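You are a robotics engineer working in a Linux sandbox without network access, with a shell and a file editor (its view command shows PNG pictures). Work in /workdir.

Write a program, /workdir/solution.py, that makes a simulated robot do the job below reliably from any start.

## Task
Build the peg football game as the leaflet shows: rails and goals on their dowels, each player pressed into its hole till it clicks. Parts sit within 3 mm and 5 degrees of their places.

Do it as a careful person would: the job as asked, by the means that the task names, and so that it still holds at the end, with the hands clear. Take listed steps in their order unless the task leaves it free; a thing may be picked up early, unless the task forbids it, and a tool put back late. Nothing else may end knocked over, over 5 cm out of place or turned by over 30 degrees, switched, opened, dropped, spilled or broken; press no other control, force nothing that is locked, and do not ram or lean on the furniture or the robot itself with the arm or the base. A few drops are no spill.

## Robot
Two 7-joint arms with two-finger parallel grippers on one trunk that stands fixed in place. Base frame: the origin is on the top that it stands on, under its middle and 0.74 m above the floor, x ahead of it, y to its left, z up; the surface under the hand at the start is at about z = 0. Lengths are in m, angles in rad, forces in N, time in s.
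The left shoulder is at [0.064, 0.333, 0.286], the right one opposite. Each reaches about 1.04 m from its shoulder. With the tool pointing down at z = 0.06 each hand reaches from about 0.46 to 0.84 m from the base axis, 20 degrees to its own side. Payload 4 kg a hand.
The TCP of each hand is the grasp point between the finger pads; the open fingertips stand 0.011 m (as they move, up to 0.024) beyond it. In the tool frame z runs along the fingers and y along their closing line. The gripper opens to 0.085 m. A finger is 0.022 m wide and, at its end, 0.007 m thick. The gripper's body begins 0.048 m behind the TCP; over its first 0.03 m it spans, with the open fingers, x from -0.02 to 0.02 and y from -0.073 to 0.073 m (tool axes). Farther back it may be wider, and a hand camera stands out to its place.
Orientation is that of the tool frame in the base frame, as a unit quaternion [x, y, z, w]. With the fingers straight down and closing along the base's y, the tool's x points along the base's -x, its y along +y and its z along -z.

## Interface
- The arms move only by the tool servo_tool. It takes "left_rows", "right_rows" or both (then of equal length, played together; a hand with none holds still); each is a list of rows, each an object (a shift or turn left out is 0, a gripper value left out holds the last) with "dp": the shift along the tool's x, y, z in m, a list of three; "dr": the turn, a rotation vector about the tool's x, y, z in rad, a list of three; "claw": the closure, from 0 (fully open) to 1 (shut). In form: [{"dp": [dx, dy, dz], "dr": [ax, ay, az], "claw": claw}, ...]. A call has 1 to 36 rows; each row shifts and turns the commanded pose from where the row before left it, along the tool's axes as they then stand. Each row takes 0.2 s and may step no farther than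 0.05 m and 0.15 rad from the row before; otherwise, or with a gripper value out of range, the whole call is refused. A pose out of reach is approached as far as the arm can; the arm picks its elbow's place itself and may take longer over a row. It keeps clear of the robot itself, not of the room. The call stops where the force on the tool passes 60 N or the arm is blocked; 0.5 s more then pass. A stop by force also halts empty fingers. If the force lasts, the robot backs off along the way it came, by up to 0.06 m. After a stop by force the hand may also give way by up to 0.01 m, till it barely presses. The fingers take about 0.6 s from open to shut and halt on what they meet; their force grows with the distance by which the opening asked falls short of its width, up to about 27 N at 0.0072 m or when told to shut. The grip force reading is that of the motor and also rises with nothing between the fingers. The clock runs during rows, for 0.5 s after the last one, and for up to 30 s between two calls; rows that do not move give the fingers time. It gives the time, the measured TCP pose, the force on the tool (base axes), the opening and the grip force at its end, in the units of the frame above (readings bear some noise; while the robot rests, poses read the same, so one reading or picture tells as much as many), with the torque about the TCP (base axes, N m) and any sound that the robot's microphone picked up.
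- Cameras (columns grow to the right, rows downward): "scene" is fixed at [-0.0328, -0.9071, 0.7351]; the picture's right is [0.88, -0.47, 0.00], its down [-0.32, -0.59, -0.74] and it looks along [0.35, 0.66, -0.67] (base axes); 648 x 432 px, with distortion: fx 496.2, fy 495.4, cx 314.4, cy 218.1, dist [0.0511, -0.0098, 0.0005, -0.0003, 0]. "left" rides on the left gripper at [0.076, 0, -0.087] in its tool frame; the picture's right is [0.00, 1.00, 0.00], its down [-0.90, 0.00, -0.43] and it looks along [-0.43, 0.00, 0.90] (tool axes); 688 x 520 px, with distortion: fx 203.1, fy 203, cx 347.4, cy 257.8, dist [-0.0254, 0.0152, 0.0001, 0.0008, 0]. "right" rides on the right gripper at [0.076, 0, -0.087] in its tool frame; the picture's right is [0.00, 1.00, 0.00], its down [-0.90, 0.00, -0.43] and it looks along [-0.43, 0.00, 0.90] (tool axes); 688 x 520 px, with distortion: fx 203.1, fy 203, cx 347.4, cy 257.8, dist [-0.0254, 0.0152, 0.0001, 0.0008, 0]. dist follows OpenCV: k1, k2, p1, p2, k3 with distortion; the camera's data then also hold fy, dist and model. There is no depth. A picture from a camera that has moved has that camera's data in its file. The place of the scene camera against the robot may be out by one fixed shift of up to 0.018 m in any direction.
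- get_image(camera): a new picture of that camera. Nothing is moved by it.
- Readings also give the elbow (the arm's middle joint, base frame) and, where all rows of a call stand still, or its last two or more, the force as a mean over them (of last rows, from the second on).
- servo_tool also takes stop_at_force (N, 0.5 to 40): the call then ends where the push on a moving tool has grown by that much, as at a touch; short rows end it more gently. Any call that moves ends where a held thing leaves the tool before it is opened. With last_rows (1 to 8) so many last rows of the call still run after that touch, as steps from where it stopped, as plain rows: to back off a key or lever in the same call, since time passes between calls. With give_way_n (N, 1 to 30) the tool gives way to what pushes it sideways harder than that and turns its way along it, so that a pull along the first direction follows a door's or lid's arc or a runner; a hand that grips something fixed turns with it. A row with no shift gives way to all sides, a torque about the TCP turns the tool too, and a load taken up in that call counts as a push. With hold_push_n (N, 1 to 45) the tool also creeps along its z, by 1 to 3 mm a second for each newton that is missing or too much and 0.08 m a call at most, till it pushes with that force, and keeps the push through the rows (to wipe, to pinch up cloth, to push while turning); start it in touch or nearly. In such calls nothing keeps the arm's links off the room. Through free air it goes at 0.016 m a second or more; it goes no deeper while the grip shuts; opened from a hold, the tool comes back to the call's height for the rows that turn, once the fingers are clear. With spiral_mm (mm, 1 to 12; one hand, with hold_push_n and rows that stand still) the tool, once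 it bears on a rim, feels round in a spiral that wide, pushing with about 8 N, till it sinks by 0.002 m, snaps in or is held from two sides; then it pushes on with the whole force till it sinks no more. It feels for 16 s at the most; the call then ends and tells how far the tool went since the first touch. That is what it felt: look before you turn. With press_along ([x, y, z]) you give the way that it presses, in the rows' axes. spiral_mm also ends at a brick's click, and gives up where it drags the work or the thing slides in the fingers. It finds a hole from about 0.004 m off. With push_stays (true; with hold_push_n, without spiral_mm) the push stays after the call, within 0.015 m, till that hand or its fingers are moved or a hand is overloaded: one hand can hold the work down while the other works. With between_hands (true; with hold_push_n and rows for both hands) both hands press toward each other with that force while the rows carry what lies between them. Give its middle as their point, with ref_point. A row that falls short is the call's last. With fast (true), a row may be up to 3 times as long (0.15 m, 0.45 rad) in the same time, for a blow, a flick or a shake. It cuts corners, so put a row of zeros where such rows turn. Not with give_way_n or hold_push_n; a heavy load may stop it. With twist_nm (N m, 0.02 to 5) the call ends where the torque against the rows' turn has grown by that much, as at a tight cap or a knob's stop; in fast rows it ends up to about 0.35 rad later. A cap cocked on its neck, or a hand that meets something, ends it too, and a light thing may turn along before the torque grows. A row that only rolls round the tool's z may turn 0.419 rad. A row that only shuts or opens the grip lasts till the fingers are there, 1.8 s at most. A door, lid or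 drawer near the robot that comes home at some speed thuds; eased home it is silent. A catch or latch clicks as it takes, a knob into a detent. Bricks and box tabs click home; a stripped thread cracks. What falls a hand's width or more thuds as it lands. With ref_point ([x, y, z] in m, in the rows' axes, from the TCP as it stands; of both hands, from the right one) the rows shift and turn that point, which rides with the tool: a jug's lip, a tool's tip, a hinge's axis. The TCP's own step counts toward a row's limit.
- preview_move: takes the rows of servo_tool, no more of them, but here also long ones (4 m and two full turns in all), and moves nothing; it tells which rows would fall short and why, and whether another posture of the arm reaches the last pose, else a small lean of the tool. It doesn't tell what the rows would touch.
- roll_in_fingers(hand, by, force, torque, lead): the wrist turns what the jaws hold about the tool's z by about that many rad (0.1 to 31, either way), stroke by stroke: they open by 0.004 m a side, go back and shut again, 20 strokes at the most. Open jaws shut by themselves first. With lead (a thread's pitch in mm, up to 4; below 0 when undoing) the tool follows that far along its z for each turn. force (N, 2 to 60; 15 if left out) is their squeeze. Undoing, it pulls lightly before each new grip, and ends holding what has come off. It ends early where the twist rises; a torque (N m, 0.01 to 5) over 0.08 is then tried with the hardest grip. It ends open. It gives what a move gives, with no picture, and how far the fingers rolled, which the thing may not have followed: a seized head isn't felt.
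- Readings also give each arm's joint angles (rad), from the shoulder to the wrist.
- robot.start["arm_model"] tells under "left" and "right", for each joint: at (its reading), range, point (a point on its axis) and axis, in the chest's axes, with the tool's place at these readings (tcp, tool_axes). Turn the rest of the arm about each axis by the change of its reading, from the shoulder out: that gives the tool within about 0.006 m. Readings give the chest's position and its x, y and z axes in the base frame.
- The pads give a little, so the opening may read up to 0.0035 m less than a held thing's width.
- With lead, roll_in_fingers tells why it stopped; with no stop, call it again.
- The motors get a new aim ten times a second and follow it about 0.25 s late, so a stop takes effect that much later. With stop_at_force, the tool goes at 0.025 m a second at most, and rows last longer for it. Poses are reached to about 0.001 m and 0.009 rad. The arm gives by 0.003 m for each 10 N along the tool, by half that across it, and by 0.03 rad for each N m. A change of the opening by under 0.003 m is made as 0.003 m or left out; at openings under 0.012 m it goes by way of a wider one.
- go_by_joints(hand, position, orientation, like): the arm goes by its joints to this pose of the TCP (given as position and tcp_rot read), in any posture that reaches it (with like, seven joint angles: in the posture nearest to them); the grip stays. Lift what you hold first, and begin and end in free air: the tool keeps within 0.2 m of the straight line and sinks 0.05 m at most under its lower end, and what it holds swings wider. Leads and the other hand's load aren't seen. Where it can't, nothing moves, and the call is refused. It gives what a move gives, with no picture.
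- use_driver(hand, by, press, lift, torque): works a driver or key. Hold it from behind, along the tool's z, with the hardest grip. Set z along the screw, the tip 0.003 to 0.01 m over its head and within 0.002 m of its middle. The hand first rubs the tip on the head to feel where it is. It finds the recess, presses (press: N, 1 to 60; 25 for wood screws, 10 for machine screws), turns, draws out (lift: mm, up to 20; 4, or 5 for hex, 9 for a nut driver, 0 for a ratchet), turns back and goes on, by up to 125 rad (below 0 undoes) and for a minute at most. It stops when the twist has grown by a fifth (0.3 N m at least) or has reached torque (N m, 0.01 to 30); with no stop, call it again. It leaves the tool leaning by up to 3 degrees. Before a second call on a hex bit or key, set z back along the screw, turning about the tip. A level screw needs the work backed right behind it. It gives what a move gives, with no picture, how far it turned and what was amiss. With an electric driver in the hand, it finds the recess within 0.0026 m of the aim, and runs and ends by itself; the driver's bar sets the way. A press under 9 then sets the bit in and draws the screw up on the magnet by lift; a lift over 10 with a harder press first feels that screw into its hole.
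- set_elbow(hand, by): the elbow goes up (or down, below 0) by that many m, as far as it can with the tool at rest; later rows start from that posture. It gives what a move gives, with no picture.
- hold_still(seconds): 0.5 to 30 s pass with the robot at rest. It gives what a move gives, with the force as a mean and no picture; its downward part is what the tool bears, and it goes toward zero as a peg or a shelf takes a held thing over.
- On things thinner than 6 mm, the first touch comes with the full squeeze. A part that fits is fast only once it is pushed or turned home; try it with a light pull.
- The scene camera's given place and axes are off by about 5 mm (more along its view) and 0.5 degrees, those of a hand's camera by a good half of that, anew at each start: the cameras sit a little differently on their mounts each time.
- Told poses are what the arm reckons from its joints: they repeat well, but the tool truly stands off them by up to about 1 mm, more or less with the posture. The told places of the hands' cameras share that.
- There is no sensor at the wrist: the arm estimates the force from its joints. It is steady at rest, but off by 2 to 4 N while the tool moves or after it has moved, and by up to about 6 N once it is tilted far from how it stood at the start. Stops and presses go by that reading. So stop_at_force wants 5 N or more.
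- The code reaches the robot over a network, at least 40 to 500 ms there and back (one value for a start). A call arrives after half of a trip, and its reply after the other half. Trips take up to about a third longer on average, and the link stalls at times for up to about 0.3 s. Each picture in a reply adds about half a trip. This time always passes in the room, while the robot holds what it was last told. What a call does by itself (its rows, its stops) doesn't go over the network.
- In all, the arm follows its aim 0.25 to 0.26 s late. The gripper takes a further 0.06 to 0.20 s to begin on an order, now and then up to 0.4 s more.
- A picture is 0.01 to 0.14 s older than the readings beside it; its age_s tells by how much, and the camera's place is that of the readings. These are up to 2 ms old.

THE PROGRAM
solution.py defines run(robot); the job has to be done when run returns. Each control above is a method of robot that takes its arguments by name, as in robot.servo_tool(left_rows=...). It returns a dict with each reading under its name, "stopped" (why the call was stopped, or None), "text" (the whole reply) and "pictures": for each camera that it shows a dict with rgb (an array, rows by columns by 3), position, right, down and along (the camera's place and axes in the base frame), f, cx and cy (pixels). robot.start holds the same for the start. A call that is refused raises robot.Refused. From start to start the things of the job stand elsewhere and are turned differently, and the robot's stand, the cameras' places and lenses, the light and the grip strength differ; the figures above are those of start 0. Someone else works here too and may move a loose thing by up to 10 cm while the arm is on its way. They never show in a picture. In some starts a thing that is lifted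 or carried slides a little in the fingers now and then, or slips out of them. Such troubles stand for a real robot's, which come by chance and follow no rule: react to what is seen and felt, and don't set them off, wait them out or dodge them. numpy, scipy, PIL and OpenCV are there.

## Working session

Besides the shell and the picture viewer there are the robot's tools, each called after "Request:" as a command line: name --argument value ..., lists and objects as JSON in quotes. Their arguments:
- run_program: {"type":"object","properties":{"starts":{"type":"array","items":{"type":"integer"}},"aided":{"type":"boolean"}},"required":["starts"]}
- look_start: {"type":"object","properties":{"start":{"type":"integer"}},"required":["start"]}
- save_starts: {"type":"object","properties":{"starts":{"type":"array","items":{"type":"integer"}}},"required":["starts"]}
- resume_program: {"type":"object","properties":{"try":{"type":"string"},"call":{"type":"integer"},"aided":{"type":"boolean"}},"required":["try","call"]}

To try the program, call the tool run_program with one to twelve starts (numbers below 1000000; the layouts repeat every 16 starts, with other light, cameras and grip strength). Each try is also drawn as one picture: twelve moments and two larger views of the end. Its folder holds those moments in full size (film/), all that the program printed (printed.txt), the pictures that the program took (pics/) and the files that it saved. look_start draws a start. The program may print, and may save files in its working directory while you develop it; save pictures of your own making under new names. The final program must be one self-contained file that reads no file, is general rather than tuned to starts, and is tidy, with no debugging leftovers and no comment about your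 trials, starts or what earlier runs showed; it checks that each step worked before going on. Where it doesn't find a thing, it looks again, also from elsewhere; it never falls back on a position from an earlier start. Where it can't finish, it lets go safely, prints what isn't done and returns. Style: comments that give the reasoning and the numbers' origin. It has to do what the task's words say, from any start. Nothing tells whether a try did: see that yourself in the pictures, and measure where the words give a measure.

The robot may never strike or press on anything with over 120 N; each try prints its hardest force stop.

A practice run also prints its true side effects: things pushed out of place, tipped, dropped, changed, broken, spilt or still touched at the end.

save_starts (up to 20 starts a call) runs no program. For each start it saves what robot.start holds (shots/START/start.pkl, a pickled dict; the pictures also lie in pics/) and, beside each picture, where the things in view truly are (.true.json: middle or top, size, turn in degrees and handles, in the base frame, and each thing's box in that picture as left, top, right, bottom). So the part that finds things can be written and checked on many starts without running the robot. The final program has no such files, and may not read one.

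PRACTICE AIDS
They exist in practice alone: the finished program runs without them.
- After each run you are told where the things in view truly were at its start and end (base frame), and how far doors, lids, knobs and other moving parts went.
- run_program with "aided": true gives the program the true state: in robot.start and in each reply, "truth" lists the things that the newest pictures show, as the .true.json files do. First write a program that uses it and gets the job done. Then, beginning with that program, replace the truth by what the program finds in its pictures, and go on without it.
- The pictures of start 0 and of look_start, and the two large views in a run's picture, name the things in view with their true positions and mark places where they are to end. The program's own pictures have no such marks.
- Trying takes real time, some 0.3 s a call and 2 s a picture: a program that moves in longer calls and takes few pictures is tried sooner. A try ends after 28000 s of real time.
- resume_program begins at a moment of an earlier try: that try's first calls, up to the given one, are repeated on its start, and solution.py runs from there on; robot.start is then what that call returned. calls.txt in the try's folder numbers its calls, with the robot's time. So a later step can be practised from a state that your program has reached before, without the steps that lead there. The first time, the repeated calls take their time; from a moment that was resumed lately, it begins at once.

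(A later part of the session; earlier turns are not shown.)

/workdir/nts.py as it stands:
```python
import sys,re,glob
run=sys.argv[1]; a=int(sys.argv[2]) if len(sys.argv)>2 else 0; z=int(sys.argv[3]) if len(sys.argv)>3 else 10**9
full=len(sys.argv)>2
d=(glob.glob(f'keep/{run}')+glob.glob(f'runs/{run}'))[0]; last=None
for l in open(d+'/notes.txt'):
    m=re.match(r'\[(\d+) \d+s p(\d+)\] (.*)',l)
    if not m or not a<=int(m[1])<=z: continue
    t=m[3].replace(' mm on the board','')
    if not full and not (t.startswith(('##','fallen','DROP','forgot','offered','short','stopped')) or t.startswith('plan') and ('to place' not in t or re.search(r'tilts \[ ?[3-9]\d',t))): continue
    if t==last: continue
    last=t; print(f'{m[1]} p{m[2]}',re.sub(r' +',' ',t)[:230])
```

Request:
run_program --starts '[108,109,110,111,112,113,114,115,116,117,118,119]'

```text
start 108: the program ran to its end; ended at 629 s after 523 calls; force stops 0; side effects: none; picture: runs/025_start108/film.png
truly, at the start (base frame, m): football board middle [0.333, -0.191, 0.016], turned -85.0 degrees; long side rail middle [0.33, 0.182, 0.014], turned 0.0 degrees; short end rail middle [0.33, 0.085, 0.014], turned 0.0 degrees; goal middle [0.377, -0.51, 0.024], turned 0.0 degrees; long side rail middle [0.33, 0.134, 0.014], turned 0.0 degrees; short end rail middle [0.33, 0.033, 0.014], turned 0.0 degrees; goal middle [0.437, -0.51, 0.024], turned 0.0 degrees; red player middle [0.315, -0.588, 0.026], turned -90.0 degrees; red player middle [0.26, -0.588, 0.026], turned -90.0 degrees; red player middle [0.205, -0.536, 0.026], turned -90.0 degrees; red player middle [0.315, -0.536, 0.026], turned -90.0 degrees; red player middle [0.205, -0.432, 0.026], turned -90.0 degrees;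 red player middle [0.205, -0.484, 0.026], turned -90.0 degrees; blue player middle [0.26, -0.432, 0.026], turned -90.0 degrees; blue player middle [0.26, -0.536, 0.026], turned -90.0 degrees; blue player middle [0.315, -0.484, 0.026], turned -90.0 degrees
truly, at the end (base frame, m): football board middle [0.332, -0.192, 0.016], turned -85.0 degrees; long side rail middle [0.435, -0.183, 0.031], turned 95.0 degrees; short end rail middle [0.345, -0.35, 0.031], turned 5.0 degrees; goal middle [0.32, -0.054, 0.041], turned 95.0 degrees; long side rail middle [0.23, -0.201, 0.031], turned 95.0 degrees; short end rail middle [0.318, -0.035, 0.031], turned 5.0 degrees; goal middle [0.343, -0.329, 0.041], turned -85.0 degrees; red player middle [0.323, -0.087, 0.033], turned 5.0 degrees; red player middle [0.328, -0.147, 0.033], turned -10.0 degrees; red player middle [0.272, -0.131, 0.033], turned 20.0 degrees; red player middle [0.381, -0.122, 0.032], turned -10.0 degrees; red player middle [0.392, -0.252, 0.033], turned 5.0 degrees; red player middle [0.279, -0.216, 0.033], turned -10.0 degrees; blue player middle [0.275, -0.176, 0.033], turned -10.0 degrees; blue player middle [0.283, -0.261, 0.034], turned -40.0 degrees; blue player middle [0.341, -0.296, 0.033], turned -55.0 degrees
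[523] The game is built.

start 109: the program ran to its end; ended at 1159 s after 824 calls; force stops 0; side effects: none; picture: runs/025_start109/film.png
truly, at the start (base frame, m): football board middle [0.288, -0.194, 0.016], turned -92.0 degrees; long side rail middle [0.33, 0.182, 0.014], turned 0.0 degrees; short end rail middle [0.33, 0.085, 0.014], turned 0.0 degrees; goal middle [0.377, -0.502, 0.024], turned 1.0 degrees; long side rail middle [0.33, 0.134, 0.014], turned 0.0 degrees; short end rail middle [0.33, 0.033, 0.014], turned 0.0 degrees; goal middle [0.437, -0.5, 0.024], turned 1.0 degrees; red player middle [0.317, -0.581, 0.026], turned -89.0 degrees; red player middle [0.262, -0.583, 0.026], turned -89.0 degrees; red player middle [0.206, -0.532, 0.026], turned -89.0 degrees; red player middle [0.316, -0.529, 0.026], turned -89.0 degrees; red player middle [0.203, -0.428, 0.026], turned -89.0 degrees; red player middle [0.204, -0.48, 0.026], turned -89.0 degrees; blue player middle [0.258, -0.427, 0.026], turned -89.0 degrees; blue player middle [0.261, -0.531, 0.026], turned -89.0 degrees; blue player middle [0.314, -0.477, 0.026], turned -89.0 degrees
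truly, at the end (base frame, m): football board middle [0.288, -0.2, 0.016], turned -94.0 degrees; long side rail middle [0.396, -0.206, 0.031], turned 90.0 degrees; short end rail middle [0.278, -0.357, 0.031], turned -3.0 degrees; goal middle [0.296, -0.062, 0.041], turned 87.0 degrees; long side rail middle [0.185, -0.193, 0.031], turned 87.0 degrees; short end rail middle [0.297, -0.042, 0.031], turned -3.0 degrees; goal middle [0.279, -0.337, 0.041], turned -94.0 degrees; red player middle [0.294, -0.095, 0.033], turned -2.0 degrees; red player middle [0.346, -0.138, 0.033], turned -17.0 degrees; red player middle [0.237, -0.131, 0.033], turned 12.0 degrees; red player middle [0.29, -0.155, 0.034], turned -2.0 degrees; red player middle [0.339, -0.268, 0.033], turned -47.0 degrees; red player middle [0.231, -0.216, 0.034], turned -17.0 degrees; blue player middle [0.234, -0.176, 0.033], turned -17.0 degrees; blue player middle [0.285, -0.245, 0.034], turned -17.0 degrees; blue player middle [0.281, -0.304, 0.033], turned -47.0 degrees
[570] the side rail at (0, 103) mm on the board: the side rail does not go in
[582] the side rail at (0, 103) mm on the board: the side rail is not where it was
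[668] the side rail at (0, 103) mm on the board: the side rail does not go in
[770] the end rail at (158, 0) mm on the board: it does not sit on its place
[824] The game is built.

start 110: the program ran to its end; ended at 686 s after 573 calls; force stops 0; side effects: none; picture: runs/025_start110/film.png
truly, at the start (base frame, m): football board middle [0.313, -0.191, 0.016], turned -89.0 degrees; long side rail middle [0.326, 0.179, 0.014], turned 0.0 degrees; short end rail middle [0.326, 0.082, 0.014], turned 0.0 degrees; goal middle [0.377, -0.51, 0.024], turned 0.0 degrees; long side rail middle [0.326, 0.131, 0.014], turned 0.0 degrees; short end rail middle [0.325, 0.03, 0.014], turned 0.0 degrees; goal middle [0.437, -0.51, 0.024], turned 0.0 degrees; red player middle [0.315, -0.588, 0.026], turned -90.0 degrees; red player middle [0.26, -0.588, 0.026], turned -90.0 degrees; red player middle [0.205, -0.536, 0.026], turned -90.0 degrees; red player middle [0.315, -0.536, 0.026], turned -90.0 degrees; red player middle [0.205, -0.432, 0.026], turned -90.0 degrees; red player middle [0.205, -0.484, 0.026], turned -90.0 degrees; blue player middle [0.26, -0.432, 0.026], turned -90.0 degrees; blue player middle [0.26, -0.536, 0.026], turned -90.0 degrees; blue player middle [0.315, -0.484, 0.026], turned -90.0 degrees
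truly, at the end (base frame, m): football board middle [0.313, -0.191, 0.016], turned -89.0 degrees; long side rail middle [0.415, -0.19, 0.031], turned 91.0 degrees; short end rail middle [0.315, -0.349, 0.031], turned 1.0 degrees; goal middle [0.31, -0.053, 0.041], turned 91.0 degrees; long side rail middle [0.21, -0.193, 0.031], turned 91.0 degrees; short end rail middle [0.309, -0.034, 0.031], turned 1.0 degrees; goal middle [0.315, -0.329, 0.041], turned -89.0 degrees; red player middle [0.311, -0.086, 0.033], turned 1.0 degrees; red player middle [0.312, -0.146, 0.033], turned -14.0 degrees; red player middle [0.256, -0.127, 0.033], turned 16.0 degrees; red player middle [0.366, -0.125, 0.033], turned -13.0 degrees; red player middle [0.369, -0.255, 0.033], turned -43.0 degrees; red player middle [0.258, -0.212, 0.033], turned -14.0 degrees; blue player middle [0.257, -0.172, 0.033], turned -14.0 degrees; blue player middle [0.259, -0.257, 0.033], turned -68.0 degrees; blue player middle [0.313, -0.236, 0.033], turned -43.0 degrees
[460] the side rail at (0, -103) mm on the board: the side rail is not where it was
[472] the side rail at (0, -103) mm on the board: the side rail is not where it was
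[573] The game is built.

start 111: the program ran to its end; ended at 707 s after 539 calls; force stops 0; side effects: none; picture: runs/025_start111/film.png
truly, at the start (base frame, m): football board middle [0.288, -0.208, 0.016], turned -83.0 degrees; long side rail middle [0.318, 0.18, 0.014], turned 0.0 degrees; short end rail middle [0.318, 0.084, 0.014], turned 0.0 degrees; goal middle [0.377, -0.51, 0.024], turned 0.0 degrees; long side rail middle [0.318, 0.132, 0.014], turned 0.0 degrees; short end rail middle [0.318, 0.031, 0.014], turned 0.0 degrees; goal middle [0.437, -0.51, 0.024], turned 0.0 degrees; red player middle [0.315, -0.588, 0.026], turned -90.0 degrees; red player middle [0.26, -0.588, 0.026], turned -90.0 degrees; red player middle [0.205, -0.536, 0.026], turned -90.0 degrees; red player middle [0.315, -0.536, 0.026], turned -90.0 degrees; red player middle [0.205, -0.432, 0.026], turned -90.0 degrees; red player middle [0.205, -0.484, 0.026], turned -90.0 degrees; blue player middle [0.26, -0.432, 0.026], turned -90.0 degrees; blue player middle [0.26, -0.536, 0.026], turned -90.0 degrees; blue player middle [0.315, -0.484, 0.026], turned -90.0 degrees
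truly, at the end (base frame, m): football board middle [0.288, -0.207, 0.016], turned -83.0 degrees; long side rail middle [0.391, -0.194, 0.031], turned 97.0 degrees; short end rail middle [0.307, -0.364, 0.031], turned 7.0 degrees; goal middle [0.271, -0.071, 0.041], turned 97.0 degrees; long side rail middle [0.186, -0.22, 0.031], turned 97.0 degrees; short end rail middle [0.269, -0.05, 0.031], turned 7.0 degrees; goal middle [0.305, -0.344, 0.041], turned -83.0 degrees; red player middle [0.275, -0.103, 0.033], turned 8.0 degrees; red player middle [0.283, -0.163, 0.033], turned -8.0 degrees; red player middle [0.226, -0.15, 0.033], turned 22.0 degrees; red player middle [0.335, -0.136, 0.033], turned -8.0 degrees; red player middle [0.351, -0.265, 0.033], turned -52.0 degrees; red player middle [0.236, -0.234, 0.033], turned -22.0 degrees; blue player middle [0.231, -0.194, 0.033], turned -8.0 degrees; blue player middle [0.242, -0.279, 0.033], turned -37.0 degrees; blue player middle [0.294, -0.252, 0.033], turned -38.0 degrees
[539] The game is built.

start 112: the program ran to its end; ended at 661 s after 568 calls; force stops 0; side effects: none; picture: runs/025_start112/film.png
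truly, at the start (base frame, m): football board middle [0.323, -0.206, 0.016], turned 98.0 degrees; long side rail middle [0.33, 0.182, 0.014], turned 0.0 degrees; short end rail middle [0.33, 0.085, 0.014], turned 0.0 degrees; goal middle [0.377, -0.51, 0.024], turned 0.0 degrees; long side rail middle [0.33, 0.134, 0.014], turned 0.0 degrees; short end rail middle [0.33, 0.033, 0.014], turned 0.0 degrees; goal middle [0.437, -0.51, 0.024], turned 0.0 degrees; red player middle [0.315, -0.588, 0.026], turned -90.0 degrees; red player middle [0.26, -0.588, 0.026], turned -90.0 degrees; red player middle [0.205, -0.536, 0.026], turned -90.0 degrees; red player middle [0.315, -0.536, 0.026], turned -90.0 degrees; red player middle [0.205, -0.432, 0.026], turned -90.0 degrees; red player middle [0.205, -0.484, 0.026], turned -90.0 degrees; blue player middle [0.26, -0.432, 0.026], turned -90.0 degrees; blue player middle [0.26, -0.536, 0.026], turned -90.0 degrees; blue player middle [0.315, -0.484, 0.026], turned -90.0 degrees
truly, at the end (base frame, m): football board middle [0.323, -0.206, 0.016], turned 98.0 degrees; long side rail middle [0.222, -0.221, 0.031], turned 98.0 degrees; short end rail middle [0.301, -0.049, 0.031], turned 8.0 degrees; goal middle [0.343, -0.342, 0.041], turned -82.0 degrees; long side rail middle [0.425, -0.191, 0.031], turned 98.0 degrees; short end rail middle [0.347, -0.362, 0.031], turned 8.0 degrees; goal middle [0.304, -0.069, 0.041], turned 98.0 degrees; red player middle [0.339, -0.31, 0.033], turned -37.0 degrees; red player middle [0.387, -0.262, 0.033], turned -36.0 degrees; red player middle [0.278, -0.278, 0.033], turned -25.0 degrees; red player middle [0.33, -0.25, 0.033], turned -22.0 degrees; red player middle [0.26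, -0.149, 0.033], turned -21.0 degrees; red player middle [0.375, -0.178, 0.033], turned -22.0 degrees; blue player middle [0.381, -0.217, 0.033], turned -5.0 degrees; blue player middle [0.317, -0.161, 0.033], turned -6.0 degrees; blue player middle [0.308, -0.102, 0.033], turned -21.0 degrees
[568] The game is built.

start 113: the program ran to its end; ended at 676 s after 556 calls; force stops 0; side effects: none; picture: runs/025_start113/film.png
truly, at the start (base frame, m): football board middle [0.316, -0.202, 0.016], turned -97.0 degrees; long side rail middle [0.33, 0.182, 0.014], turned 0.0 degrees; short end rail middle [0.33, 0.085, 0.014], turned 0.0 degrees; goal middle [0.377, -0.51, 0.024], turned 0.0 degrees; long side rail middle [0.33, 0.134, 0.014], turned 0.0 degrees; short end rail middle [0.33, 0.033, 0.014], turned 0.0 degrees; goal middle [0.437, -0.51, 0.024], turned 0.0 degrees; red player middle [0.315, -0.588, 0.026], turned -90.0 degrees; red player middle [0.26, -0.588, 0.026], turned -90.0 degrees; red player middle [0.205, -0.536, 0.026], turned -90.0 degrees; red player middle [0.315, -0.536, 0.026], turned -90.0 degrees; red player middle [0.205, -0.432, 0.026], turned -90.0 degrees; red player middle [0.205, -0.484, 0.026], turned -90.0 degrees; blue player middle [0.26, -0.432, 0.026], turned -90.0 degrees; blue player middle [0.26, -0.536, 0.026], turned -90.0 degrees; blue player middle [0.315, -0.484, 0.026], turned -90.0 degrees
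truly, at the end (base frame, m): football board middle [0.315, -0.202, 0.016], turned -97.0 degrees; long side rail middle [0.418, -0.214, 0.031], turned 83.0 degrees; short end rail middle [0.296, -0.359, 0.031], turned -7.0 degrees; goal middle [0.331, -0.065, 0.041], turned 83.0 degrees; long side rail middle [0.213, -0.19, 0.031], turned 83.0 degrees; short end rail middle [0.333, -0.045, 0.031], turned -7.0 degrees; goal middle [0.298, -0.339, 0.041], turned -97.0 degrees; red player middle [0.327, -0.097, 0.033], turned -7.0 degrees; red player middle [0.32, -0.157, 0.033], turned -7.0 degrees; red player middle [0.268, -0.131, 0.033], turned 7.0 degrees; red player middle [0.377, -0.144, 0.033], turned -21.0 degrees; red player middle [0.362, -0.273, 0.033], turned -51.0 degrees; red player middle [0.258, -0.215, 0.033], turned -22.0 degrees; blue player middle [0.263, -0.175, 0.033], turned -21.0 degrees; blue player middle [0.253, -0.26, 0.033], turned -53.0 degrees; blue player middle [0.31, -0.246, 0.033], turned -37.0 degrees
[556] The game is built.

start 114: the program ran to its end; ended at 853 s after 537 calls; force stops 0; side effects: none; picture: runs/025_start114/film.png
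truly, at the start (base frame, m): football board middle [0.304, -0.194, 0.016], turned -89.0 degrees; long side rail middle [0.312, 0.176, 0.014], turned -2.0 degrees; short end rail middle [0.309, 0.08, 0.014], turned -2.0 degrees; goal middle [0.375, -0.513, 0.024], turned -1.0 degrees; long side rail middle [0.31, 0.128, 0.014], turned -2.0 degrees; short end rail middle [0.307, 0.027, 0.014], turned -2.0 degrees; goal middle [0.435, -0.513, 0.024], turned -1.0 degrees; red player middle [0.311, -0.59, 0.026], turned -91.0 degrees; red player middle [0.256, -0.589, 0.026], turned -91.0 degrees; red player middle [0.202, -0.537, 0.026], turned -91.0 degrees; red player middle [0.312, -0.538, 0.026], turned -91.0 degrees; red player middle [0.203, -0.433, 0.026], turned -91.0 degrees; red player middle [0.203, -0.485, 0.026], turned -91.0 degrees; blue player middle [0.258, -0.433, 0.026], turned -91.0 degrees; blue player middle [0.257, -0.537, 0.026], turned -91.0 degrees; blue player middle [0.313, -0.486, 0.026], turned -91.0 degrees
truly, at the end (base frame, m): football board middle [0.304, -0.196, 0.016], turned -90.0 degrees; long side rail middle [0.406, -0.196, 0.031], turned 90.0 degrees; short end rail middle [0.304, -0.354, 0.031], turned 0.0 degrees; goal middle [0.303, -0.058, 0.041], turned 90.0 degrees; long side rail middle [0.201, -0.196, 0.031], turned 90.0 degrees; short end rail middle [0.303, -0.037, 0.031], turned 0.0 degrees; goal middle [0.304, -0.334, 0.041], turned -90.0 degrees; red player middle [0.303, -0.091, 0.033], turned -1.0 degrees; red player middle [0.304, -0.151, 0.033], turned -1.0 degrees; red player middle [0.249, -0.131, 0.033], turned 15.0 degrees; red player middle [0.359, -0.131, 0.033], turned -16.0 degrees; red player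 middle [0.359, -0.261, 0.033], turned -60.0 degrees; red player middle [0.249, -0.216, 0.034], turned -16.0 degrees; blue player middle [0.249, -0.176, 0.033], turned -16.0 degrees; blue player middle [0.249, -0.261, 0.033], turned -46.0 degrees; blue player middle [0.304, -0.241, 0.033], turned -46.0 degrees
[537] The game is built.

start 115: the program ran to its end; ended at 767 s after 621 calls; force stops 0; side effects: none; picture: runs/025_start115/film.png
truly, at the start (base frame, m): football board middle [0.283, -0.214, 0.016], turned -87.0 degrees; long side rail middle [0.31, 0.174, 0.014], turned 3.0 degrees; short end rail middle [0.295, 0.058, 0.014], turned 2.0 degrees; goal middle [0.377, -0.51, 0.024], turned 0.0 degrees; long side rail middle [0.312, 0.126, 0.014], turned 3.0 degrees; short end rail middle [0.317, 0.025, 0.014], turned 3.0 degrees; goal middle [0.437, -0.51, 0.024], turned 0.0 degrees; red player middle [0.315, -0.588, 0.026], turned -90.0 degrees; red player middle [0.26, -0.588, 0.026], turned -90.0 degrees; red player middle [0.205, -0.536, 0.026], turned -90.0 degrees; red player middle [0.315, -0.536, 0.026], turned -90.0 degrees; red player middle [0.205, -0.432, 0.026], turned -90.0 degrees; red player middle [0.205, -0.484, 0.026], turned -90.0 degrees; blue player middle [0.26, -0.432, 0.026], turned -90.0 degrees; blue player middle [0.26, -0.536, 0.026], turned -90.0 degrees; blue player middle [0.315, -0.484, 0.026], turned -90.0 degrees
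truly, at the end (base frame, m): football board middle [0.283, -0.214, 0.016], turned -87.0 degrees; long side rail middle [0.386, -0.208, 0.031], turned 93.0 degrees; short end rail middle [0.275, -0.056, 0.031], turned -177.0 degrees; goal middle [0.276, -0.076, 0.041], turned 93.0 degrees; long side rail middle [0.18, -0.219, 0.031], turned 93.0 degrees; short end rail middle [0.291, -0.372, 0.031], turned 3.0 degrees; goal middle [0.29, -0.352, 0.041], turned -87.0 degrees; red player middle [0.278, -0.109, 0.033], turned 2.0 degrees; red player middle [0.281, -0.169, 0.034], turned -13.0 degrees; red player middle [0.225, -0.152, 0.033], turned 17.0 degrees; red player middle [0.335, -0.146, 0.032], turned -13.0 degrees; red player middle [0.342, -0.276, 0.033], turned -42.0 degrees; red player middle [0.23, -0.237, 0.034], turned -12.0 degrees; blue player middle [0.227, -0.197, 0.034], turned -12.0 degrees; blue player middle [0.232, -0.282, 0.033], turned -34.0 degrees; blue player middle [0.286, -0.259, 0.033], turned -42.0 degrees
[253] the blue player at (65, -55) mm on the board: it does not sit on its place
[621] The game is built.

start 116: the program ran to its end; ended at 768 s after 562 calls; force stops 0; side effects: none; picture: runs/025_start116/film.png
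truly, at the start (base frame, m): football board middle [0.339, -0.199, 0.016], turned -87.0 degrees; long side rail middle [0.33, 0.182, 0.014], turned 0.0 degrees; short end rail middle [0.33, 0.085, 0.014], turned 0.0 degrees; goal middle [0.377, -0.51, 0.024], turned 0.0 degrees; long side rail middle [0.33, 0.134, 0.014], turned 0.0 degrees; short end rail middle [0.33, 0.033, 0.014], turned 0.0 degrees; goal middle [0.437, -0.51, 0.024], turned 0.0 degrees; red player middle [0.315, -0.588, 0.026], turned -90.0 degrees; red player middle [0.26, -0.588, 0.026], turned -90.0 degrees; red player middle [0.205, -0.536, 0.026], turned -90.0 degrees; red player middle [0.315, -0.536, 0.026], turned -90.0 degrees; red player middle [0.205, -0.432, 0.026], turned -90.0 degrees; red player middle [0.205, -0.484, 0.026], turned -90.0 degrees; blue player middle [0.26, -0.432, 0.026], turned -90.0 degrees; blue player middle [0.26, -0.536, 0.026], turned -90.0 degrees; blue player middle [0.315, -0.484, 0.026], turned -90.0 degrees
truly, at the end (base frame, m): football board middle [0.339, -0.199, 0.016], turned -87.0 degrees; long side rail middle [0.441, -0.192, 0.031], turned 93.0 degrees; short end rail middle [0.348, -0.357, 0.031], turned 4.0 degrees; goal middle [0.33, -0.061, 0.041], turned 93.0 degrees; long side rail middle [0.236, -0.205, 0.031], turned 93.0 degrees; short end rail middle [0.33, -0.041, 0.031], turned 4.0 degrees; goal middle [0.346, -0.337, 0.041], turned -87.0 degrees; red player middle [0.332, -0.094, 0.033], turned 3.0 degrees; red player middle [0.336, -0.154, 0.034], turned -12.0 degrees; red player middle [0.28, -0.137, 0.034], turned 18.0 degrees; red player middle [0.39, -0.131, 0.033], turned -12.0 degrees; red player middle [0.397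, -0.261, 0.033], turned 4.0 degrees; red player middle [0.285, -0.222, 0.033], turned -12.0 degrees; blue player middle [0.283, -0.182, 0.033], turned -12.0 degrees; blue player middle [0.341, -0.244, 0.034], turned -27.0 degrees; blue player middle [0.345, -0.304, 0.034], turned -57.0 degrees
[379] the goal at (137.5, 0) mm on the board: the goal faces the other way
[562] The game is built.

start 117: the program ran to its end; ended at 884 s after 650 calls; force stops 0; side effects: none; picture: runs/025_start117/film.png
truly, at the start (base frame, m): football board middle [0.295, -0.162, 0.016], turned -176.0 degrees; long side rail middle [0.325, 0.18, 0.014], turned -2.0 degrees; short end rail middle [0.322, 0.083, 0.014], turned -2.0 degrees; goal middle [0.377, -0.497, 0.024], turned -1.0 degrees; long side rail middle [0.323, 0.132, 0.014], turned -2.0 degrees; short end rail middle [0.32, 0.031, 0.014], turned -2.0 degrees; goal middle [0.437, -0.497, 0.024], turned -1.0 degrees; red player middle [0.314, -0.574, 0.026], turned -91.0 degrees; red player middle [0.259, -0.574, 0.026], turned -91.0 degrees; red player middle [0.205, -0.521, 0.026], turned -91.0 degrees; red player middle [0.315, -0.522, 0.026], turned -91.0 degrees; red player middle [0.206, -0.417, 0.026], turned -91.0 degrees; red player middle [0.205, -0.469, 0.026], turned -91.0 degrees; blue player middle [0.261, -0.418, 0.026], turned -91.0 degrees; blue player middle [0.26, -0.522, 0.026], turned -91.0 degrees; blue player middle [0.315, -0.47, 0.026], turned -91.0 degrees
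truly, at the end (base frame, m): football board middle [0.292, -0.165, 0.016], turned -177.0 degrees; long side rail middle [0.297, -0.268, 0.031], turned 3.0 degrees; short end rail middle [0.134, -0.174, 0.031], turned 94.0 degrees; goal middle [0.429, -0.156, 0.041], turned 3.0 degrees; long side rail middle [0.286, -0.062, 0.031], turned 4.0 degrees; short end rail middle [0.45, -0.155, 0.031], turned 93.0 degrees; goal middle [0.154, -0.173, 0.041], turned -177.0 degrees; red player middle [0.397, -0.158, 0.033], turned -14.0 degrees; red player middle [0.36, -0.216, 0.033], turned -27.0 degrees; red player middle [0.353, -0.106, 0.033], turned 1.0 degrees; red player middle [0.337, -0.162, 0.033], turned -26.0 degrees; red player middle [0.23, -0.223, 0.033], turned -26.0 degrees; red player middle [0.269, -0.111, 0.033], turned 3.0 degrees; blue player middle [0.308, -0.109, 0.033], turned -9.0 degrees; blue player middle [0.247, -0.167, 0.033], turned -12.0 degrees; blue player middle [0.224, -0.114, 0.033], turned -9.0 degrees
[650] The game is built.

start 118: the program ran to its end; ended at 794 s after 571 calls; force stops 0; side effects: none; picture: runs/025_start118/film.png
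truly, at the start (base frame, m): football board middle [0.325, -0.203, 0.016], turned -89.0 degrees; long side rail middle [0.297, 0.184, 0.014], turned 4.0 degrees; short end rail middle [0.304, 0.088, 0.014], turned 4.0 degrees; goal middle [0.376, -0.505, 0.024], turned -2.0 degrees; long side rail middle [0.301, 0.136, 0.014], turned 4.0 degrees; short end rail middle [0.308, 0.036, 0.014], turned 4.0 degrees; goal middle [0.436, -0.507, 0.024], turned -2.0 degrees; red player middle [0.311, -0.58, 0.026], turned -92.0 degrees; red player middle [0.256, -0.578, 0.026], turned -92.0 degrees; red player middle [0.203, -0.524, 0.026], turned -92.0 degrees; red player middle [0.313, -0.528, 0.026], turned -92.0 degrees; red player middle [0.206, -0.42, 0.026], turned -92.0 degrees; red player middle [0.205, -0.472, 0.026], turned -92.0 degrees; blue player middle [0.261, -0.422, 0.026], turned -92.0 degrees; blue player middle [0.258, -0.526, 0.026], turned -92.0 degrees; blue player middle [0.314, -0.476, 0.026], turned -92.0 degrees
truly, at the end (base frame, m): football board middle [0.325, -0.203, 0.016], turned -88.0 degrees; long side rail middle [0.429, -0.201, 0.031], turned 92.0 degrees; short end rail middle [0.329, -0.362, 0.031], turned 2.0 degrees; goal middle [0.321, -0.066, 0.041], turned 91.0 degrees; long side rail middle [0.222, -0.207, 0.031], turned 91.0 degrees; short end rail middle [0.321, -0.046, 0.031], turned 1.0 degrees; goal middle [0.329, -0.341, 0.041], turned -88.0 degrees; red player middle [0.323, -0.099, 0.033], turned -1.0 degrees; red player middle [0.324, -0.158, 0.033], turned -18.0 degrees; red player middle [0.269, -0.14, 0.033], turned 14.0 degrees; red player middle [0.379, -0.137, 0.034], turned -15.0 degrees; red player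 middle [0.382, -0.267, 0.033], turned 16.0 degrees; red player middle [0.271, -0.225, 0.033], turned -16.0 degrees; blue player middle [0.27, -0.185, 0.033], turned -15.0 degrees; blue player middle [0.272, -0.27, 0.033], turned -46.0 degrees; blue player middle [0.328, -0.308, 0.033], turned -59.0 degrees
[571] The game is built.

start 119: the program ran to its end; ended at 794 s after 636 calls; force stops 0; side effects: none; picture: runs/025_start119/film.png
truly, at the start (base frame, m): football board middle [0.287, -0.199, 0.016], turned 77.0 degrees; long side rail middle [0.33, 0.182, 0.014], turned 0.0 degrees; short end rail middle [0.33, 0.085, 0.014], turned 0.0 degrees; goal middle [0.377, -0.51, 0.024], turned 0.0 degrees; long side rail middle [0.33, 0.134, 0.014], turned 0.0 degrees; short end rail middle [0.33, 0.033, 0.014], turned 0.0 degrees; goal middle [0.437, -0.51, 0.024], turned 0.0 degrees; red player middle [0.315, -0.588, 0.026], turned -90.0 degrees; red player middle [0.26, -0.588, 0.026], turned -90.0 degrees; red player middle [0.205, -0.536, 0.026], turned -90.0 degrees; red player middle [0.315, -0.536, 0.026], turned -90.0 degrees; red player middle [0.205, -0.432, 0.026], turned -90.0 degrees; red player middle [0.205, -0.484, 0.026], turned -90.0 degrees; blue player middle [0.26, -0.432, 0.026], turned -90.0 degrees; blue player middle [0.26, -0.536, 0.026], turned -90.0 degrees; blue player middle [0.315, -0.484, 0.026], turned -90.0 degrees
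truly, at the end (base frame, m): football board middle [0.285, -0.198, 0.016], turned 78.0 degrees; long side rail middle [0.185, -0.176, 0.031], turned 78.0 degrees; short end rail middle [0.319, -0.044, 0.031], turned -12.0 degrees; goal middle [0.315, -0.064, 0.041], turned 78.0 degrees; long side rail middle [0.385, -0.22, 0.031], turned 78.0 degrees; short end rail middle [0.251, -0.353, 0.031], turned -12.0 degrees; goal middle [0.255, -0.333, 0.041], turned -102.0 degrees; red player middle [0.262, -0.301, 0.033], turned -42.0 degrees; red player middle [0.343, -0.191, 0.034], turned -13.0 degrees; red player middle [0.275, -0.242, 0.033], turned -13.0 degrees; red player middle [0.325, -0.274, 0.033], turned -27.0 degrees; red player middle [0.245, -0.123, 0.033], turned -12.0 degrees; red player middle [0.217, -0.25, 0.034], turned -13.0 degrees; blue player middle [0.334, -0.23, 0.033], turned -27.0 degrees; blue player middle [0.294, -0.154, 0.034], turned -34.0 degrees; blue player middle [0.307, -0.096, 0.033], turned -9.0 degrees
[368] the goal at (-137.5, 0) mm on the board: the goal faces the other way
[590] the end rail at (-158, 0) mm on the board: it does not sit on its place
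[636] The game is built.
```

```bash
cd /workdir && cp -r runs/025_* keep/ 2>/dev/null; df -h . | tail -1; python3 nts.py 025_start109 440 830 | cut -c1-230
```

```text
/dev/vda        252G   19G   63G  23% /
441 p92 pressing pose right [ 0. 22.] 1.19
444 p92 pressed [ 0.33 0.79 -0.37] [-1.9 2.3 1.4] False
446 p92 pressing pose right [0. 0.] 0.0
449 p92 pressed [-0.49 -0.02 0.4 ] [-0.7 1.6 0.6] False
451 p92 plan the side rail at (0, -103) right 0.39 [330.63 135.05 5.03] grip ((0, 0, 13), 14, True) 0.028 tilts [15. 15.] headings [-0. 88.] to place
454 p93 confirm [ 0.78 -0.38 0. ] 0.97 104
456 p94 confirm [-0.38 -0.09 0. ] 1.0 104
459 p95 both [-0.39 -0. 0.14] 0.95 0.99 67 [330.59 134.62 5.79] [-0.01 -0.05 -0. ]
461 p95 gripped 13.899999999999999 [-2.1 2.3 -0.7] [ 3.09 0.23 29.02]
464 p96 in hand [ 0. 0.17 -0.47] [-0. -0.19 0.12] 0.83 54 13.899999999999999 
466 p97 in hand [ 0. 0.13 -0.64] [ 0. -0.02 -0.02] 0.81 54 13.899999999999999 
468 p98 in hand [0.05 0.08 0.06] [ 0. 0.52 -0.03] 0.7 53 13.899999999999999 
474 p98 stage 1 [-0.99 0.31 0.29] [-2.1 0.7 -0.9] False [0.09, -0.53, 0.09]
477 p98 pressing pose right [90. 0.] 0.01
480 p98 pressed [ 0.98 0.58 -0.19] [-1.1 -0.3 1.1] False
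482 p98 pressing pose right [45. 30.] 2.28
485 p98 pressed [ 1.06 0.74 -0.18] [-3.3 0. -0.3] False
487 p98 plan the side rail at (0, 103) right 0.1 [330.65 182.64 5.03] grip ((0, 0, 13), 14, True) 0.028 tilts [0. 0.] headings [-0. 88.] to place
490 p99 confirm [-0.5 -0.02 0. ] 0.95 102
492 p100 confirm [0.68 0.02 0. ] 1.0 78
495 p101 both [-0.25 0.03 0.06] 0.96 1.0 64 [330.17 182.64 6.51] [-0.03 -0.01 0. ]
498 p101 gripped 13.899999999999999 [-0.4 2.1 0.3] [ 0.03 0.32 25.79]
501 p102 in hand [ 0.04 -0.1 0.16] [ 0. -0. -0.08] 0.98 50 13.899999999999999 
503 p103 in hand [ 0.04 -0.04 0.11] [-0. -0.15 -0.07] 0.84 50 13.899999999999999 
505 p104 in hand [0.02 0.12 0.22] [-0. -0.17 0.07] 0.88 50 13.899999999999999 
511 p104 stage 1 [-0.08 0.32 11.43] [-1.2 2.8 1.7] False [-0.49, -0.37, 0.16]
513 p105 in hand [-0.04 0.08 -2.98] [0. 0.47 0.12] 0.94 50 13.899999999999999 
518 p105 settled 1.34
519 p105 stage 1 [ 0.24 0.8 12.5 ] [-0.3 5.8 -0.4] False [-0.29, -0.24, 0.19]
521 p106 in hand [-0.02 0.04 -0.22] [-0. 0.04 -0.08] 0.7 50 13.899999999999999 
527 p106 stage 1 [ 0.24 -0.63 11.6 ] [-1.6 0.4 -0.3] False [0.1, -0.32, 0.03]
529 p107 in hand [-0.01 0.18 1.65] [ 0. -0.87 0.08] 0.67 48 13.899999999999999 
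535 p107 stage 1 [ 0.57 0.38 11.87] [-1.1 1.5 -0.1] False [-0.01, -0.29, 0.18]
537 p108 in hand [-0.02 0.02 1.52] [ 0. -0.69 -0.02] 0.6 48 13.899999999999999 
542 p108 settled 1.37
543 p108 stage 1 [ 0.07 -0.22 14.26] [-1.7 1.1 0.9] False [-0.11, -0.44, 0.12]
545 p109 in hand [-0.06 0.05 -1.84] [0. 0.04 0.1 ] 0.56 50 13.899999999999999 
551 p109 stage 1 [ 0.12 -0.65 15.73] [-1.4 -2.6 0.5] False [0.15, -0.33, 0.32]
552 p109 spiral stopped in row 3 (right hand): it sank and bears again, or is held from two sides; the commanded pose is now the measured one None
552 p109 after spiral [-0.38 -3.35 11.13]
554 p110 in hand [-0.02 -0.13 -1.68] [ 0. 0.11 -0.09] 0.64 50 13.899999999999999 
560 p110 stage 1 [ 0.16 -0.66 12.22] [-1.1 0.1 0. ] False [-0.02, -0.41, 0.01]
561 p110 spiral None None
561 p110 after spiral [-0.64 -0.66 10.32]
563 p111 in hand [-0.06 0.13 -2.12] [0. 0.43 0.22] 0.76 50 13.899999999999999 
569 p111 stage 1 [ 0.24 -0.18 11.57] [-1.6 1.9 -2.5] False [-0.49, -0.47, 0.13]
570 p111 spiral None None
570 p111 after spiral [-2.36 -1.48 9.67]
570 p111 ## the side rail at (0, 103): the side rail does not go in
573 p112 in hand [-0.05 -0.23 -2.07] [-0. 1.32 -0.21] 1.0 50 13.899999999999999 
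575 p112 set down [ 6.2 4.83 -2.7 ] [-1.5 0.6 5.2]
579 p112 plan the side rail at (0, 103) right 1.59 [330.13 182.63 6.51] grip ((30, 0, 13), 14, True) 0.028 tilts [0. 0.] headings [-0. 87.] to place
582 p113 confirm [7.13 9.16 0. ] 0.84 125
582 p113 ## the side rail at (0, 103): the side rail is not where it was
588 p115 found side rail [342.47 191.65 4.94] 179 0
588 p115 tray orange [ 216. -253.] [39. 10.] 63.4
588 p115 tray teal [333. 113.] [216. 322.] 90.0
589 p115 plan the side rail at (0, 103) right 1.1 [342.47 191.65 4.94] grip ((0, 0, 13), 14, True) 0.02 tilts [0. 0.] headings [-1. 87.] to place
592 p116 confirm [-0.53 -0.12 0. ] 0.97 105
594 p117 confirm [0.98 0.08 0. ] 1.0 70
598 p118 both [-0.25 0.52 -0.13] 0.7 1.0 59 [342.35 192.04 6.29] [-0.05 0.72 0. ]
600 p118 gripped 13.899999999999999 [-0.2 1.8 1.7] [ 0.55 0.17 26.72]
603 p119 in hand [ 0.02 -0.35 -0.46] [ 0. 0.03 -0.19] 0.96 55 13.899999999999999 
605 p120 in hand [ 0.01 0.18 -0.64] [0. 0.11 0.07] 0.82 50 13.899999999999999 
607 p121 in hand [-0.01 0.15 -0.7 ] [ 0. -0.36 0.08] 0.66 50 13.899999999999999 
613 p121 stage 1 [ 0.15 0.12 16.42] [-1.8 2.4 2. ] False [-0.11, -0.43, 0.18]
615 p122 in hand [-0.05 0.06 -1.46] [-0. -0.17 0. ] 0.84 50 13.899999999999999 
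620 p122 settled 1.26
621 p122 stage 1 [ 0.66 1.02 16.01] [-1.4 1.7 -1. ] False [-0.18, -0.27, 0.1]
623 p123 in hand [-0.02 0.03 -2.14] [0. 0.23 0.05] 0.88 50 13.899999999999999 
628 p123 stage 1 [-0.08 -0.1 11.59] [ 0.1 2. -1. ] False [-0.22, -0.16, 0.06]
630 p124 in hand [-0.01 0.25 0.78] [ 0. -0.49 0.16] 0.7 50 13.899999999999999 
636 p124 stage 1 [ 0.34 0.99 12.77] [ 0. 1. -1.] False [0.16, -0.09, 0.27]
638 p125 in hand [-0.02 -0.13 0.78] [ 0. -0.53 -0.15] 0.68 50 13.899999999999999 
644 p125 stage 1 [ 0.3 -0.98 15.63] [-2.2 0.7 -0.4] False [-0.06, -0.58, 0.19]
646 p126 in hand [-0.07 -0.05 -2.24] [0. 0.11 0.01] 0.6 50 13.899999999999999 
652 p126 stage 1 [-0.32 -0.61 15.69] [-0.2 0.7 0.7] False [-0.05, -0.17, 0.18]
653 p126 spiral stopped in row 3 (right hand): it sank and bears again, or is held from two sides; the commanded pose is now the measured one None
653 p126 after spiral [-2.32 -1.91 10.99]
655 p127 in hand [-0.02 -0.05 -1.98] [ 0. 0.37 -0.05] 0.8 50 13.899999999999999 
661 p127 stage 1 [-0.02 -0.65 15.27] [-2.8 -2.1 0.8] False [-0.05, -0.71, 0.35]
662 p127 spiral stopped in row 3 (right hand): it sank and bears again, or is held from two sides; the commanded pose is now the measured one None
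662 p127 after spiral [-1.22 -3.75 10.37]
664 p128 in hand [ 0.01 -0.14 -1.99] [ 0. 0.34 -0.08] 0.7 50 13.899999999999999 
667 p128 stage 1 [-0.12 -0.13 12.58] [-2.2 -2.1 0.5] False [-0.24, -0.28, 0.2]
668 p128 spiral None None
668 p128 after spiral [-8.82 -0.43 8.08]
668 p128 ## the side rail at (0, 103): the side rail does not go in
671 p129 in hand [-0.06 0.35 -2.49] [0. 1.17 0.12] 1.0 50 13.899999999999999 
673 p129 set down [2.75 0.68 2.39] [-2.4 1.5 0.9]
677 p129 plan the side rail at (0, 103) right 2.59 [342.3 192.76 6.29] grip ((30, 0, 13), 14, True) 0.02 tilts [0. 0.] headings [-1. 87.] to place
680 p130 confirm [3.21 0.66 0. ] 0.91 124
682 p131 confirm [0.16 0.12 0. ] 0.79 84
685 p132 both [-0.07 0.02 0.65] 0.89 0.85 73 [345.85 193.46 10.07] [0.01 0.08 0. ]
686 p132 gripped 13.899999999999999 [-2.5 1.1 0.4] [-28.92 0.49 26.3 ]
689 p133 in hand [-0.08 0.26 -0.03] [-0. -2.24 0.18] 0.9 51 13.899999999999999 
691 p134 in hand [-0.07 -0.35 -1.3 ] [ 0. -1.95 -0.21] 0.78 55 13.899999999999999 
693 p135 in hand [-0.13 -0.02 -1.8 ] [ 0. -1.59 -0.01] 0.77 61 13.899999999999999 
699 p135 stage 1 [-0.2 0.08 13.86] [-1.5 2.3 2.5] False [0.2, -0.33, 0.14]
701 p136 in hand [-0.1 0.09 -1.57] [-0. -1.16 -0.03] 0.71 55 13.899999999999999 
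707 p136 stage 1 [ 0.66 0.62 14.23] [-0.9 1.9 -1.6] False [-0.12, -0.23, 0.11]
709 p137 in hand [-0.08 0.14 -1.36] [-0. -1.45 0.03] 0.65 51 13.899999999999999 
712 p137 stage 1 [-0.11 0.18 12.57] [-1.4 3.3 0. ] False [-0.2, -0.37, 0.05]
714 p138 in hand [-0.07 0.19 -0.75] [-0. -1.58 0.17] 0.59 56 13.899999999999999 
720 p138 stage 1 [ 0.35 -0.2 13.85] [-0.3 0.5 1. ] False [0.2, -0.3, 0.17]
722 p139 in hand [-0.07 -0. -1.99] [-0. -0.29 -0.03] 0.75 56 13.899999999999999 
724 p139 stage 1 [ 0.11 -0.44 7.82] [-1.3 1.5 0.9] False [-0.43, -0.43, 0.36]
726 p140 in hand [-0.07 0.01 -1.72] [-0. -1.12 0.06] 0.65 54 13.899999999999999 
731 p140 stage 1 [ 0.4 -0.14 7.66] [-1.8 1.6 0.6] False [-0.27, -0.64, 0.23]
732 p140 spiral stopped in row 3 (right hand): it sank and bears again, or is held from two sides; the commanded pose is now the measured one None
732 p140 after spiral [ 0.5 -0.64 7.16]
734 p141 in hand [-0.03 0.01 0.21] [-0. -1.01 -0.03] 0.61 51 13.899999999999999 
738 p141 stage 1 [ 0.38 -0.22 7.22] [-1.6 1.7 0.5] False [-0.27, -0.46, 0.17]
739 p141 spiral stopped in row 3 (right hand): it sank and bears again, or is held from two sides; the commanded pose is now the measured one None
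739 p141 after spiral [ 3.78 -0.62 -1.18]
742 p141 pressing pose right [90. 0.] 0.04
745 p141 pressed [ 0.49 -0.1 0.51] [-1.6 1.3 -0.1] False
747 p141 pressing pose right [75. 0.] 0.09
750 p141 pressed [ 0.04 -0.09 0.51] [0.9 0.7 1. ] False
754 p142 inspect 0.73/67/0.3 1.00/36/0.2 0.97/36/0.3 0.79/67/0.4 0.88/67/0.3 0.90/67/0.4 0.79/67/0.6 0.91/67/0.3 0.75/67/0.8 0.75/67/0.6 0.86/36/0.3 0.75/67/0.5 0.76/151/0.8 0.87/141/0.4 0.78/108/0.4 0.29/83/1.0 0.93/144/0.6 0.49/
757 p143 inspect 0.33/116/0.7 0.47/144/0.7
760 p144 inspect 0.35/78/0.4 0.44/127/0.7
761 p144 pressing pose right [ 0. 22.] 1.5
764 p144 pressed [-1.07 0.41 -6.63] [-1. 3. 1.] False
766 p144 pressing pose right [0. 0.] 0.0
769 p144 pressed [-1.07 0.5 0.04] [-2. 0.5 -0.3] False
770 p144 ## the end rail at (158, 0): it does not sit on its place
779 p147 fallen? end rail 0.96 348 [ 278.31 -363.34 21.59] 1 1
779 p147 tray orange [ 325. -501.] [298. 212.] -0.0
779 p147 tray teal [282. 72.] [130. 225.] 86.7
780 p147 plan the end rail at (158, 0) right 1.92 [ 278.31 -363.34 22.1 ] grip ((62, 0, 13), 14, True) 0.028 tilts [15. 15.] headings [ 1. -4.] to place
783 p148 confirm [0.64 0.19 0. ] 0.83 65
785 p149 confirm [ 0.24 0.16 -0. ] 0.88 81
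785 p149 refit [ 278.95 -363.43 22.26] 2.1
788 p150 both [ 0.01 0.03 -0.24] 0.86 0.87 63 [ 278.95 -363.41 22.02] [ 0.04 0.02 -0. ]
789 p150 gripped 13.899999999999999 [-0.5 0. 2.5] [-56.21 -0.01 45.22]
792 p151 in hand [-0. -0.04 0.22] [-0. 0.34 -0.08] 0.96 45 13.899999999999999 
794 p152 in hand [-0.01 0.05 -0.01] [-0. 0.26 -0.04] 0.98 45 13.899999999999999 
796 p153 in hand [-0.01 0.08 0.23] [0. 0.15 0.02] 0.96 45 13.899999999999999 
800 p153 stage 1 [ 0.75 -0.44 2.19] [-1.2 1.5 0.6] False [-0.08, -0.64, 0.3]
801 p153 stage 2 [ 0.55 -0.34 0.29] [ 0.2 1.3 -0.8] False
804 p153 pressing pose right [ 0. 22.] 1.24
807 p153 pressed [ 0.38 0.78 -0.25] [-2.2 2.9 1.6] False
809 p153 pressing pose right [0. 0.] 0.0
812 p153 pressed [-1.12 -0.24 0.72] [-1.1 -0.3 -0.4] False
814 p153 pressing pose right [0. 0.] 0.02
817 p153 pressed [1.18 0.33 0.72] [-2.2 0.3 -0.2] False
819 p153 pressing pose right [0. 0.] 0.0
822 p153 pressed [0.83 0.3 0.82] [ 0.7 1.4 -0.4] False
```

View /workdir/runs/025_start109/film.png

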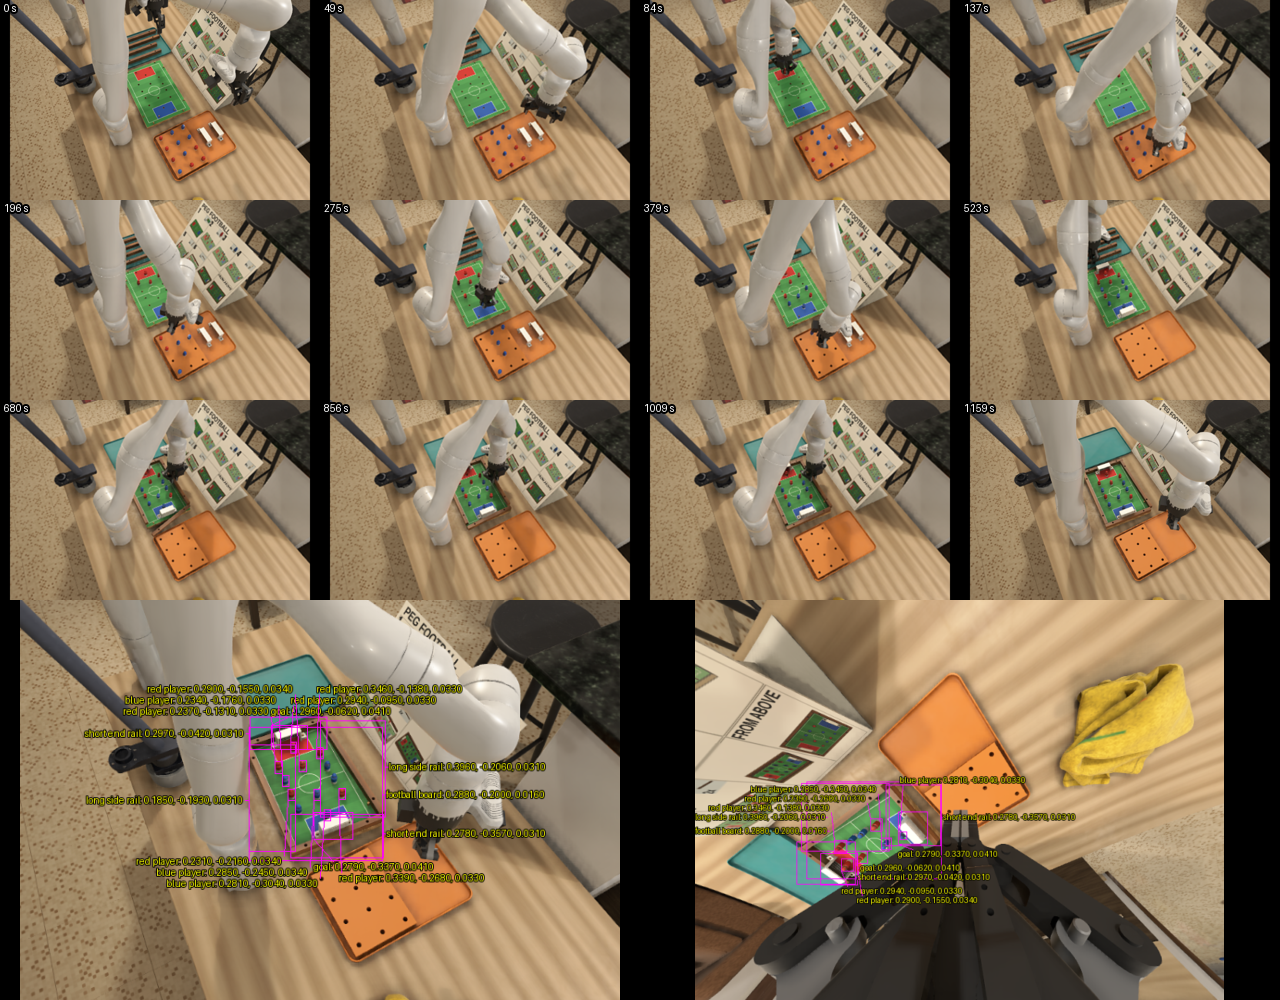

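```bash
cd /workdir && python3 nts.py 025_start109 385 450 | cut -c1-200; cat pp.py; ls runs/025_start109/pics | sed -n '175,215p' | tr '\n' ' '
```

```text
386 p80 plan the end rail at (-158, 0) right 1.16 [330.71 33.33 4.55] grip ((-62, 0, 13), 14, True) 0.028 tilts [8. 8.] headings [-0. -2.] to place
389 p81 confirm [-0.11 0.34 0. ] 1.0 68
391 p82 confirm [ 0.04 -0.16 0. ] 1.0 77
394 p83 both [-0. -0.07 0.06] 1.0 1.0 73 [330.71 33.48 4.83] [ 0.07 -0.05 0. ]
395 p83 gripped 13.899999999999999 [ 0.1 1.9 -0.3] [63.91 -0.26 20.19]
398 p84 in hand [-0. 0.27 -0.19] [-0. 0.06 -0.01] 0.94 54 13.899999999999999 
400 p85 in hand [-0. 0.05 0.03] [-0. -0.15 0.03] 0.79 53 13.899999999999999 
402 p86 in hand [-0. -0.37 0.44] [ 0. -0.35 -0.05] 0.91 56 13.899999999999999 
408 p86 stage 1 [-0.3 0.06 -0.64] [-3.1 2. -1. ] False [-0.04, -0.83, 0.1]
411 p86 pressing pose right [0. 0.] 0.05
414 p86 pressed [ 0.22 0.76 -0.35] [-2. 1.4 0.5] False
416 p86 pressing pose right [0. 0.] 0.02
419 p86 pressed [ 0.38 -0.41 0.05] [-1.7 0.6 -0.2] False
421 p86 plan the end rail at (158, 0) right 1.15 [330.62 86.34 4.68] grip ((62, 0, 13), 14, True) 0.028 tilts [0. 0.] headings [-0. -2.] to place
424 p87 confirm [ 0.19 -0.03 0. ] 1.0 116
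426 p88 confirm [-0.01 -0.12 0. ] 1.0 65
428 p89 both [-0.24 0.03 0.39] 1.0 1.0 55 [330.61 86.32 5.51] [-0.08 0.08 0. ]
429 p89 gripped 13.899999999999999 [-1.2 1.5 -0.1] [-61.83 -0.14 25.77]
432 p90 in hand [-0.01 0.07 -0.56] [0. 0.27 0.06] 0.97 39 13.899999999999999 
434 p91 in hand [-0. 0.08 -0.23] [-0. 0.51 0.07] 0.95 39 13.899999999999999 
436 p92 in hand [-0. 0.06 -0.25] [-0. 0.43 0.03] 0.97 39 13.899999999999999 
438 p92 stage 1 [-0.21 -0.04 0.74] [-2.2 0.2 -1.6] False [0.05, -0.38, 0.2]
441 p92 pressing pose right [ 0. 22.] 1.19
444 p92 pressed [ 0.33 0.79 -0.37] [-1.9 2.3 1.4] False
446 p92 pressing pose right [0. 0.] 0.0
449 p92 pressed [-0.49 -0.02 0.4 ] [-0.7 1.6 0.6] False
# pp.py RUN p1 p2 ... : sheet of program pictures
import sys,glob,cv2,numpy as np
run=sys.argv[1]; d=(glob.glob(f'keep/{run}')+glob.glob(f'runs/{run}'))[0]
F=[f for f in sorted(glob.glob(d+'/pics/*.png'),key=lambda f:int(f.split('/')[-1].split('_')[0])) if not f.split('/')[-1].startswith('000_')]
ims=[]
for p in sys.argv[2:]:
    im=cv2.imread(F[int(p)-1]); im=cv2.resize(im,(688,520)); cv2.putText(im,p,(5,20),0,0.7,(0,255,255),2); ims.append(im)
if len(ims)%2 and len(ims)>1: ims.append(ims[0]*0)
cv2.imwrite('v/a.png',np.vstack([np.hstack(ims[k:k+2]) for k in range(0,len(ims),2)]))
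444_right.json 444_right.png 446_right.json 446_right.png 469_right.json 469_right.png 471_right.json 471_right.png 473_right.json 473_right.png 477_right.json 477_right.png 479_right.json 479_right.png 481_right.json 481_right.png 500_right.json 500_right.png 502_right.json 502_right.png 505_right.json 505_right.png 511_right.json 511_right.png 513_right.json 513_right.png 515_right.json 515_right.png 538_right.json 538_right.png 540_right.json 540_right.png 543_right.json 543_right.png 549_right.json 549_right.png 551_right.json 551_right.png 553_right.json 553_right.png 561_right.json 
```

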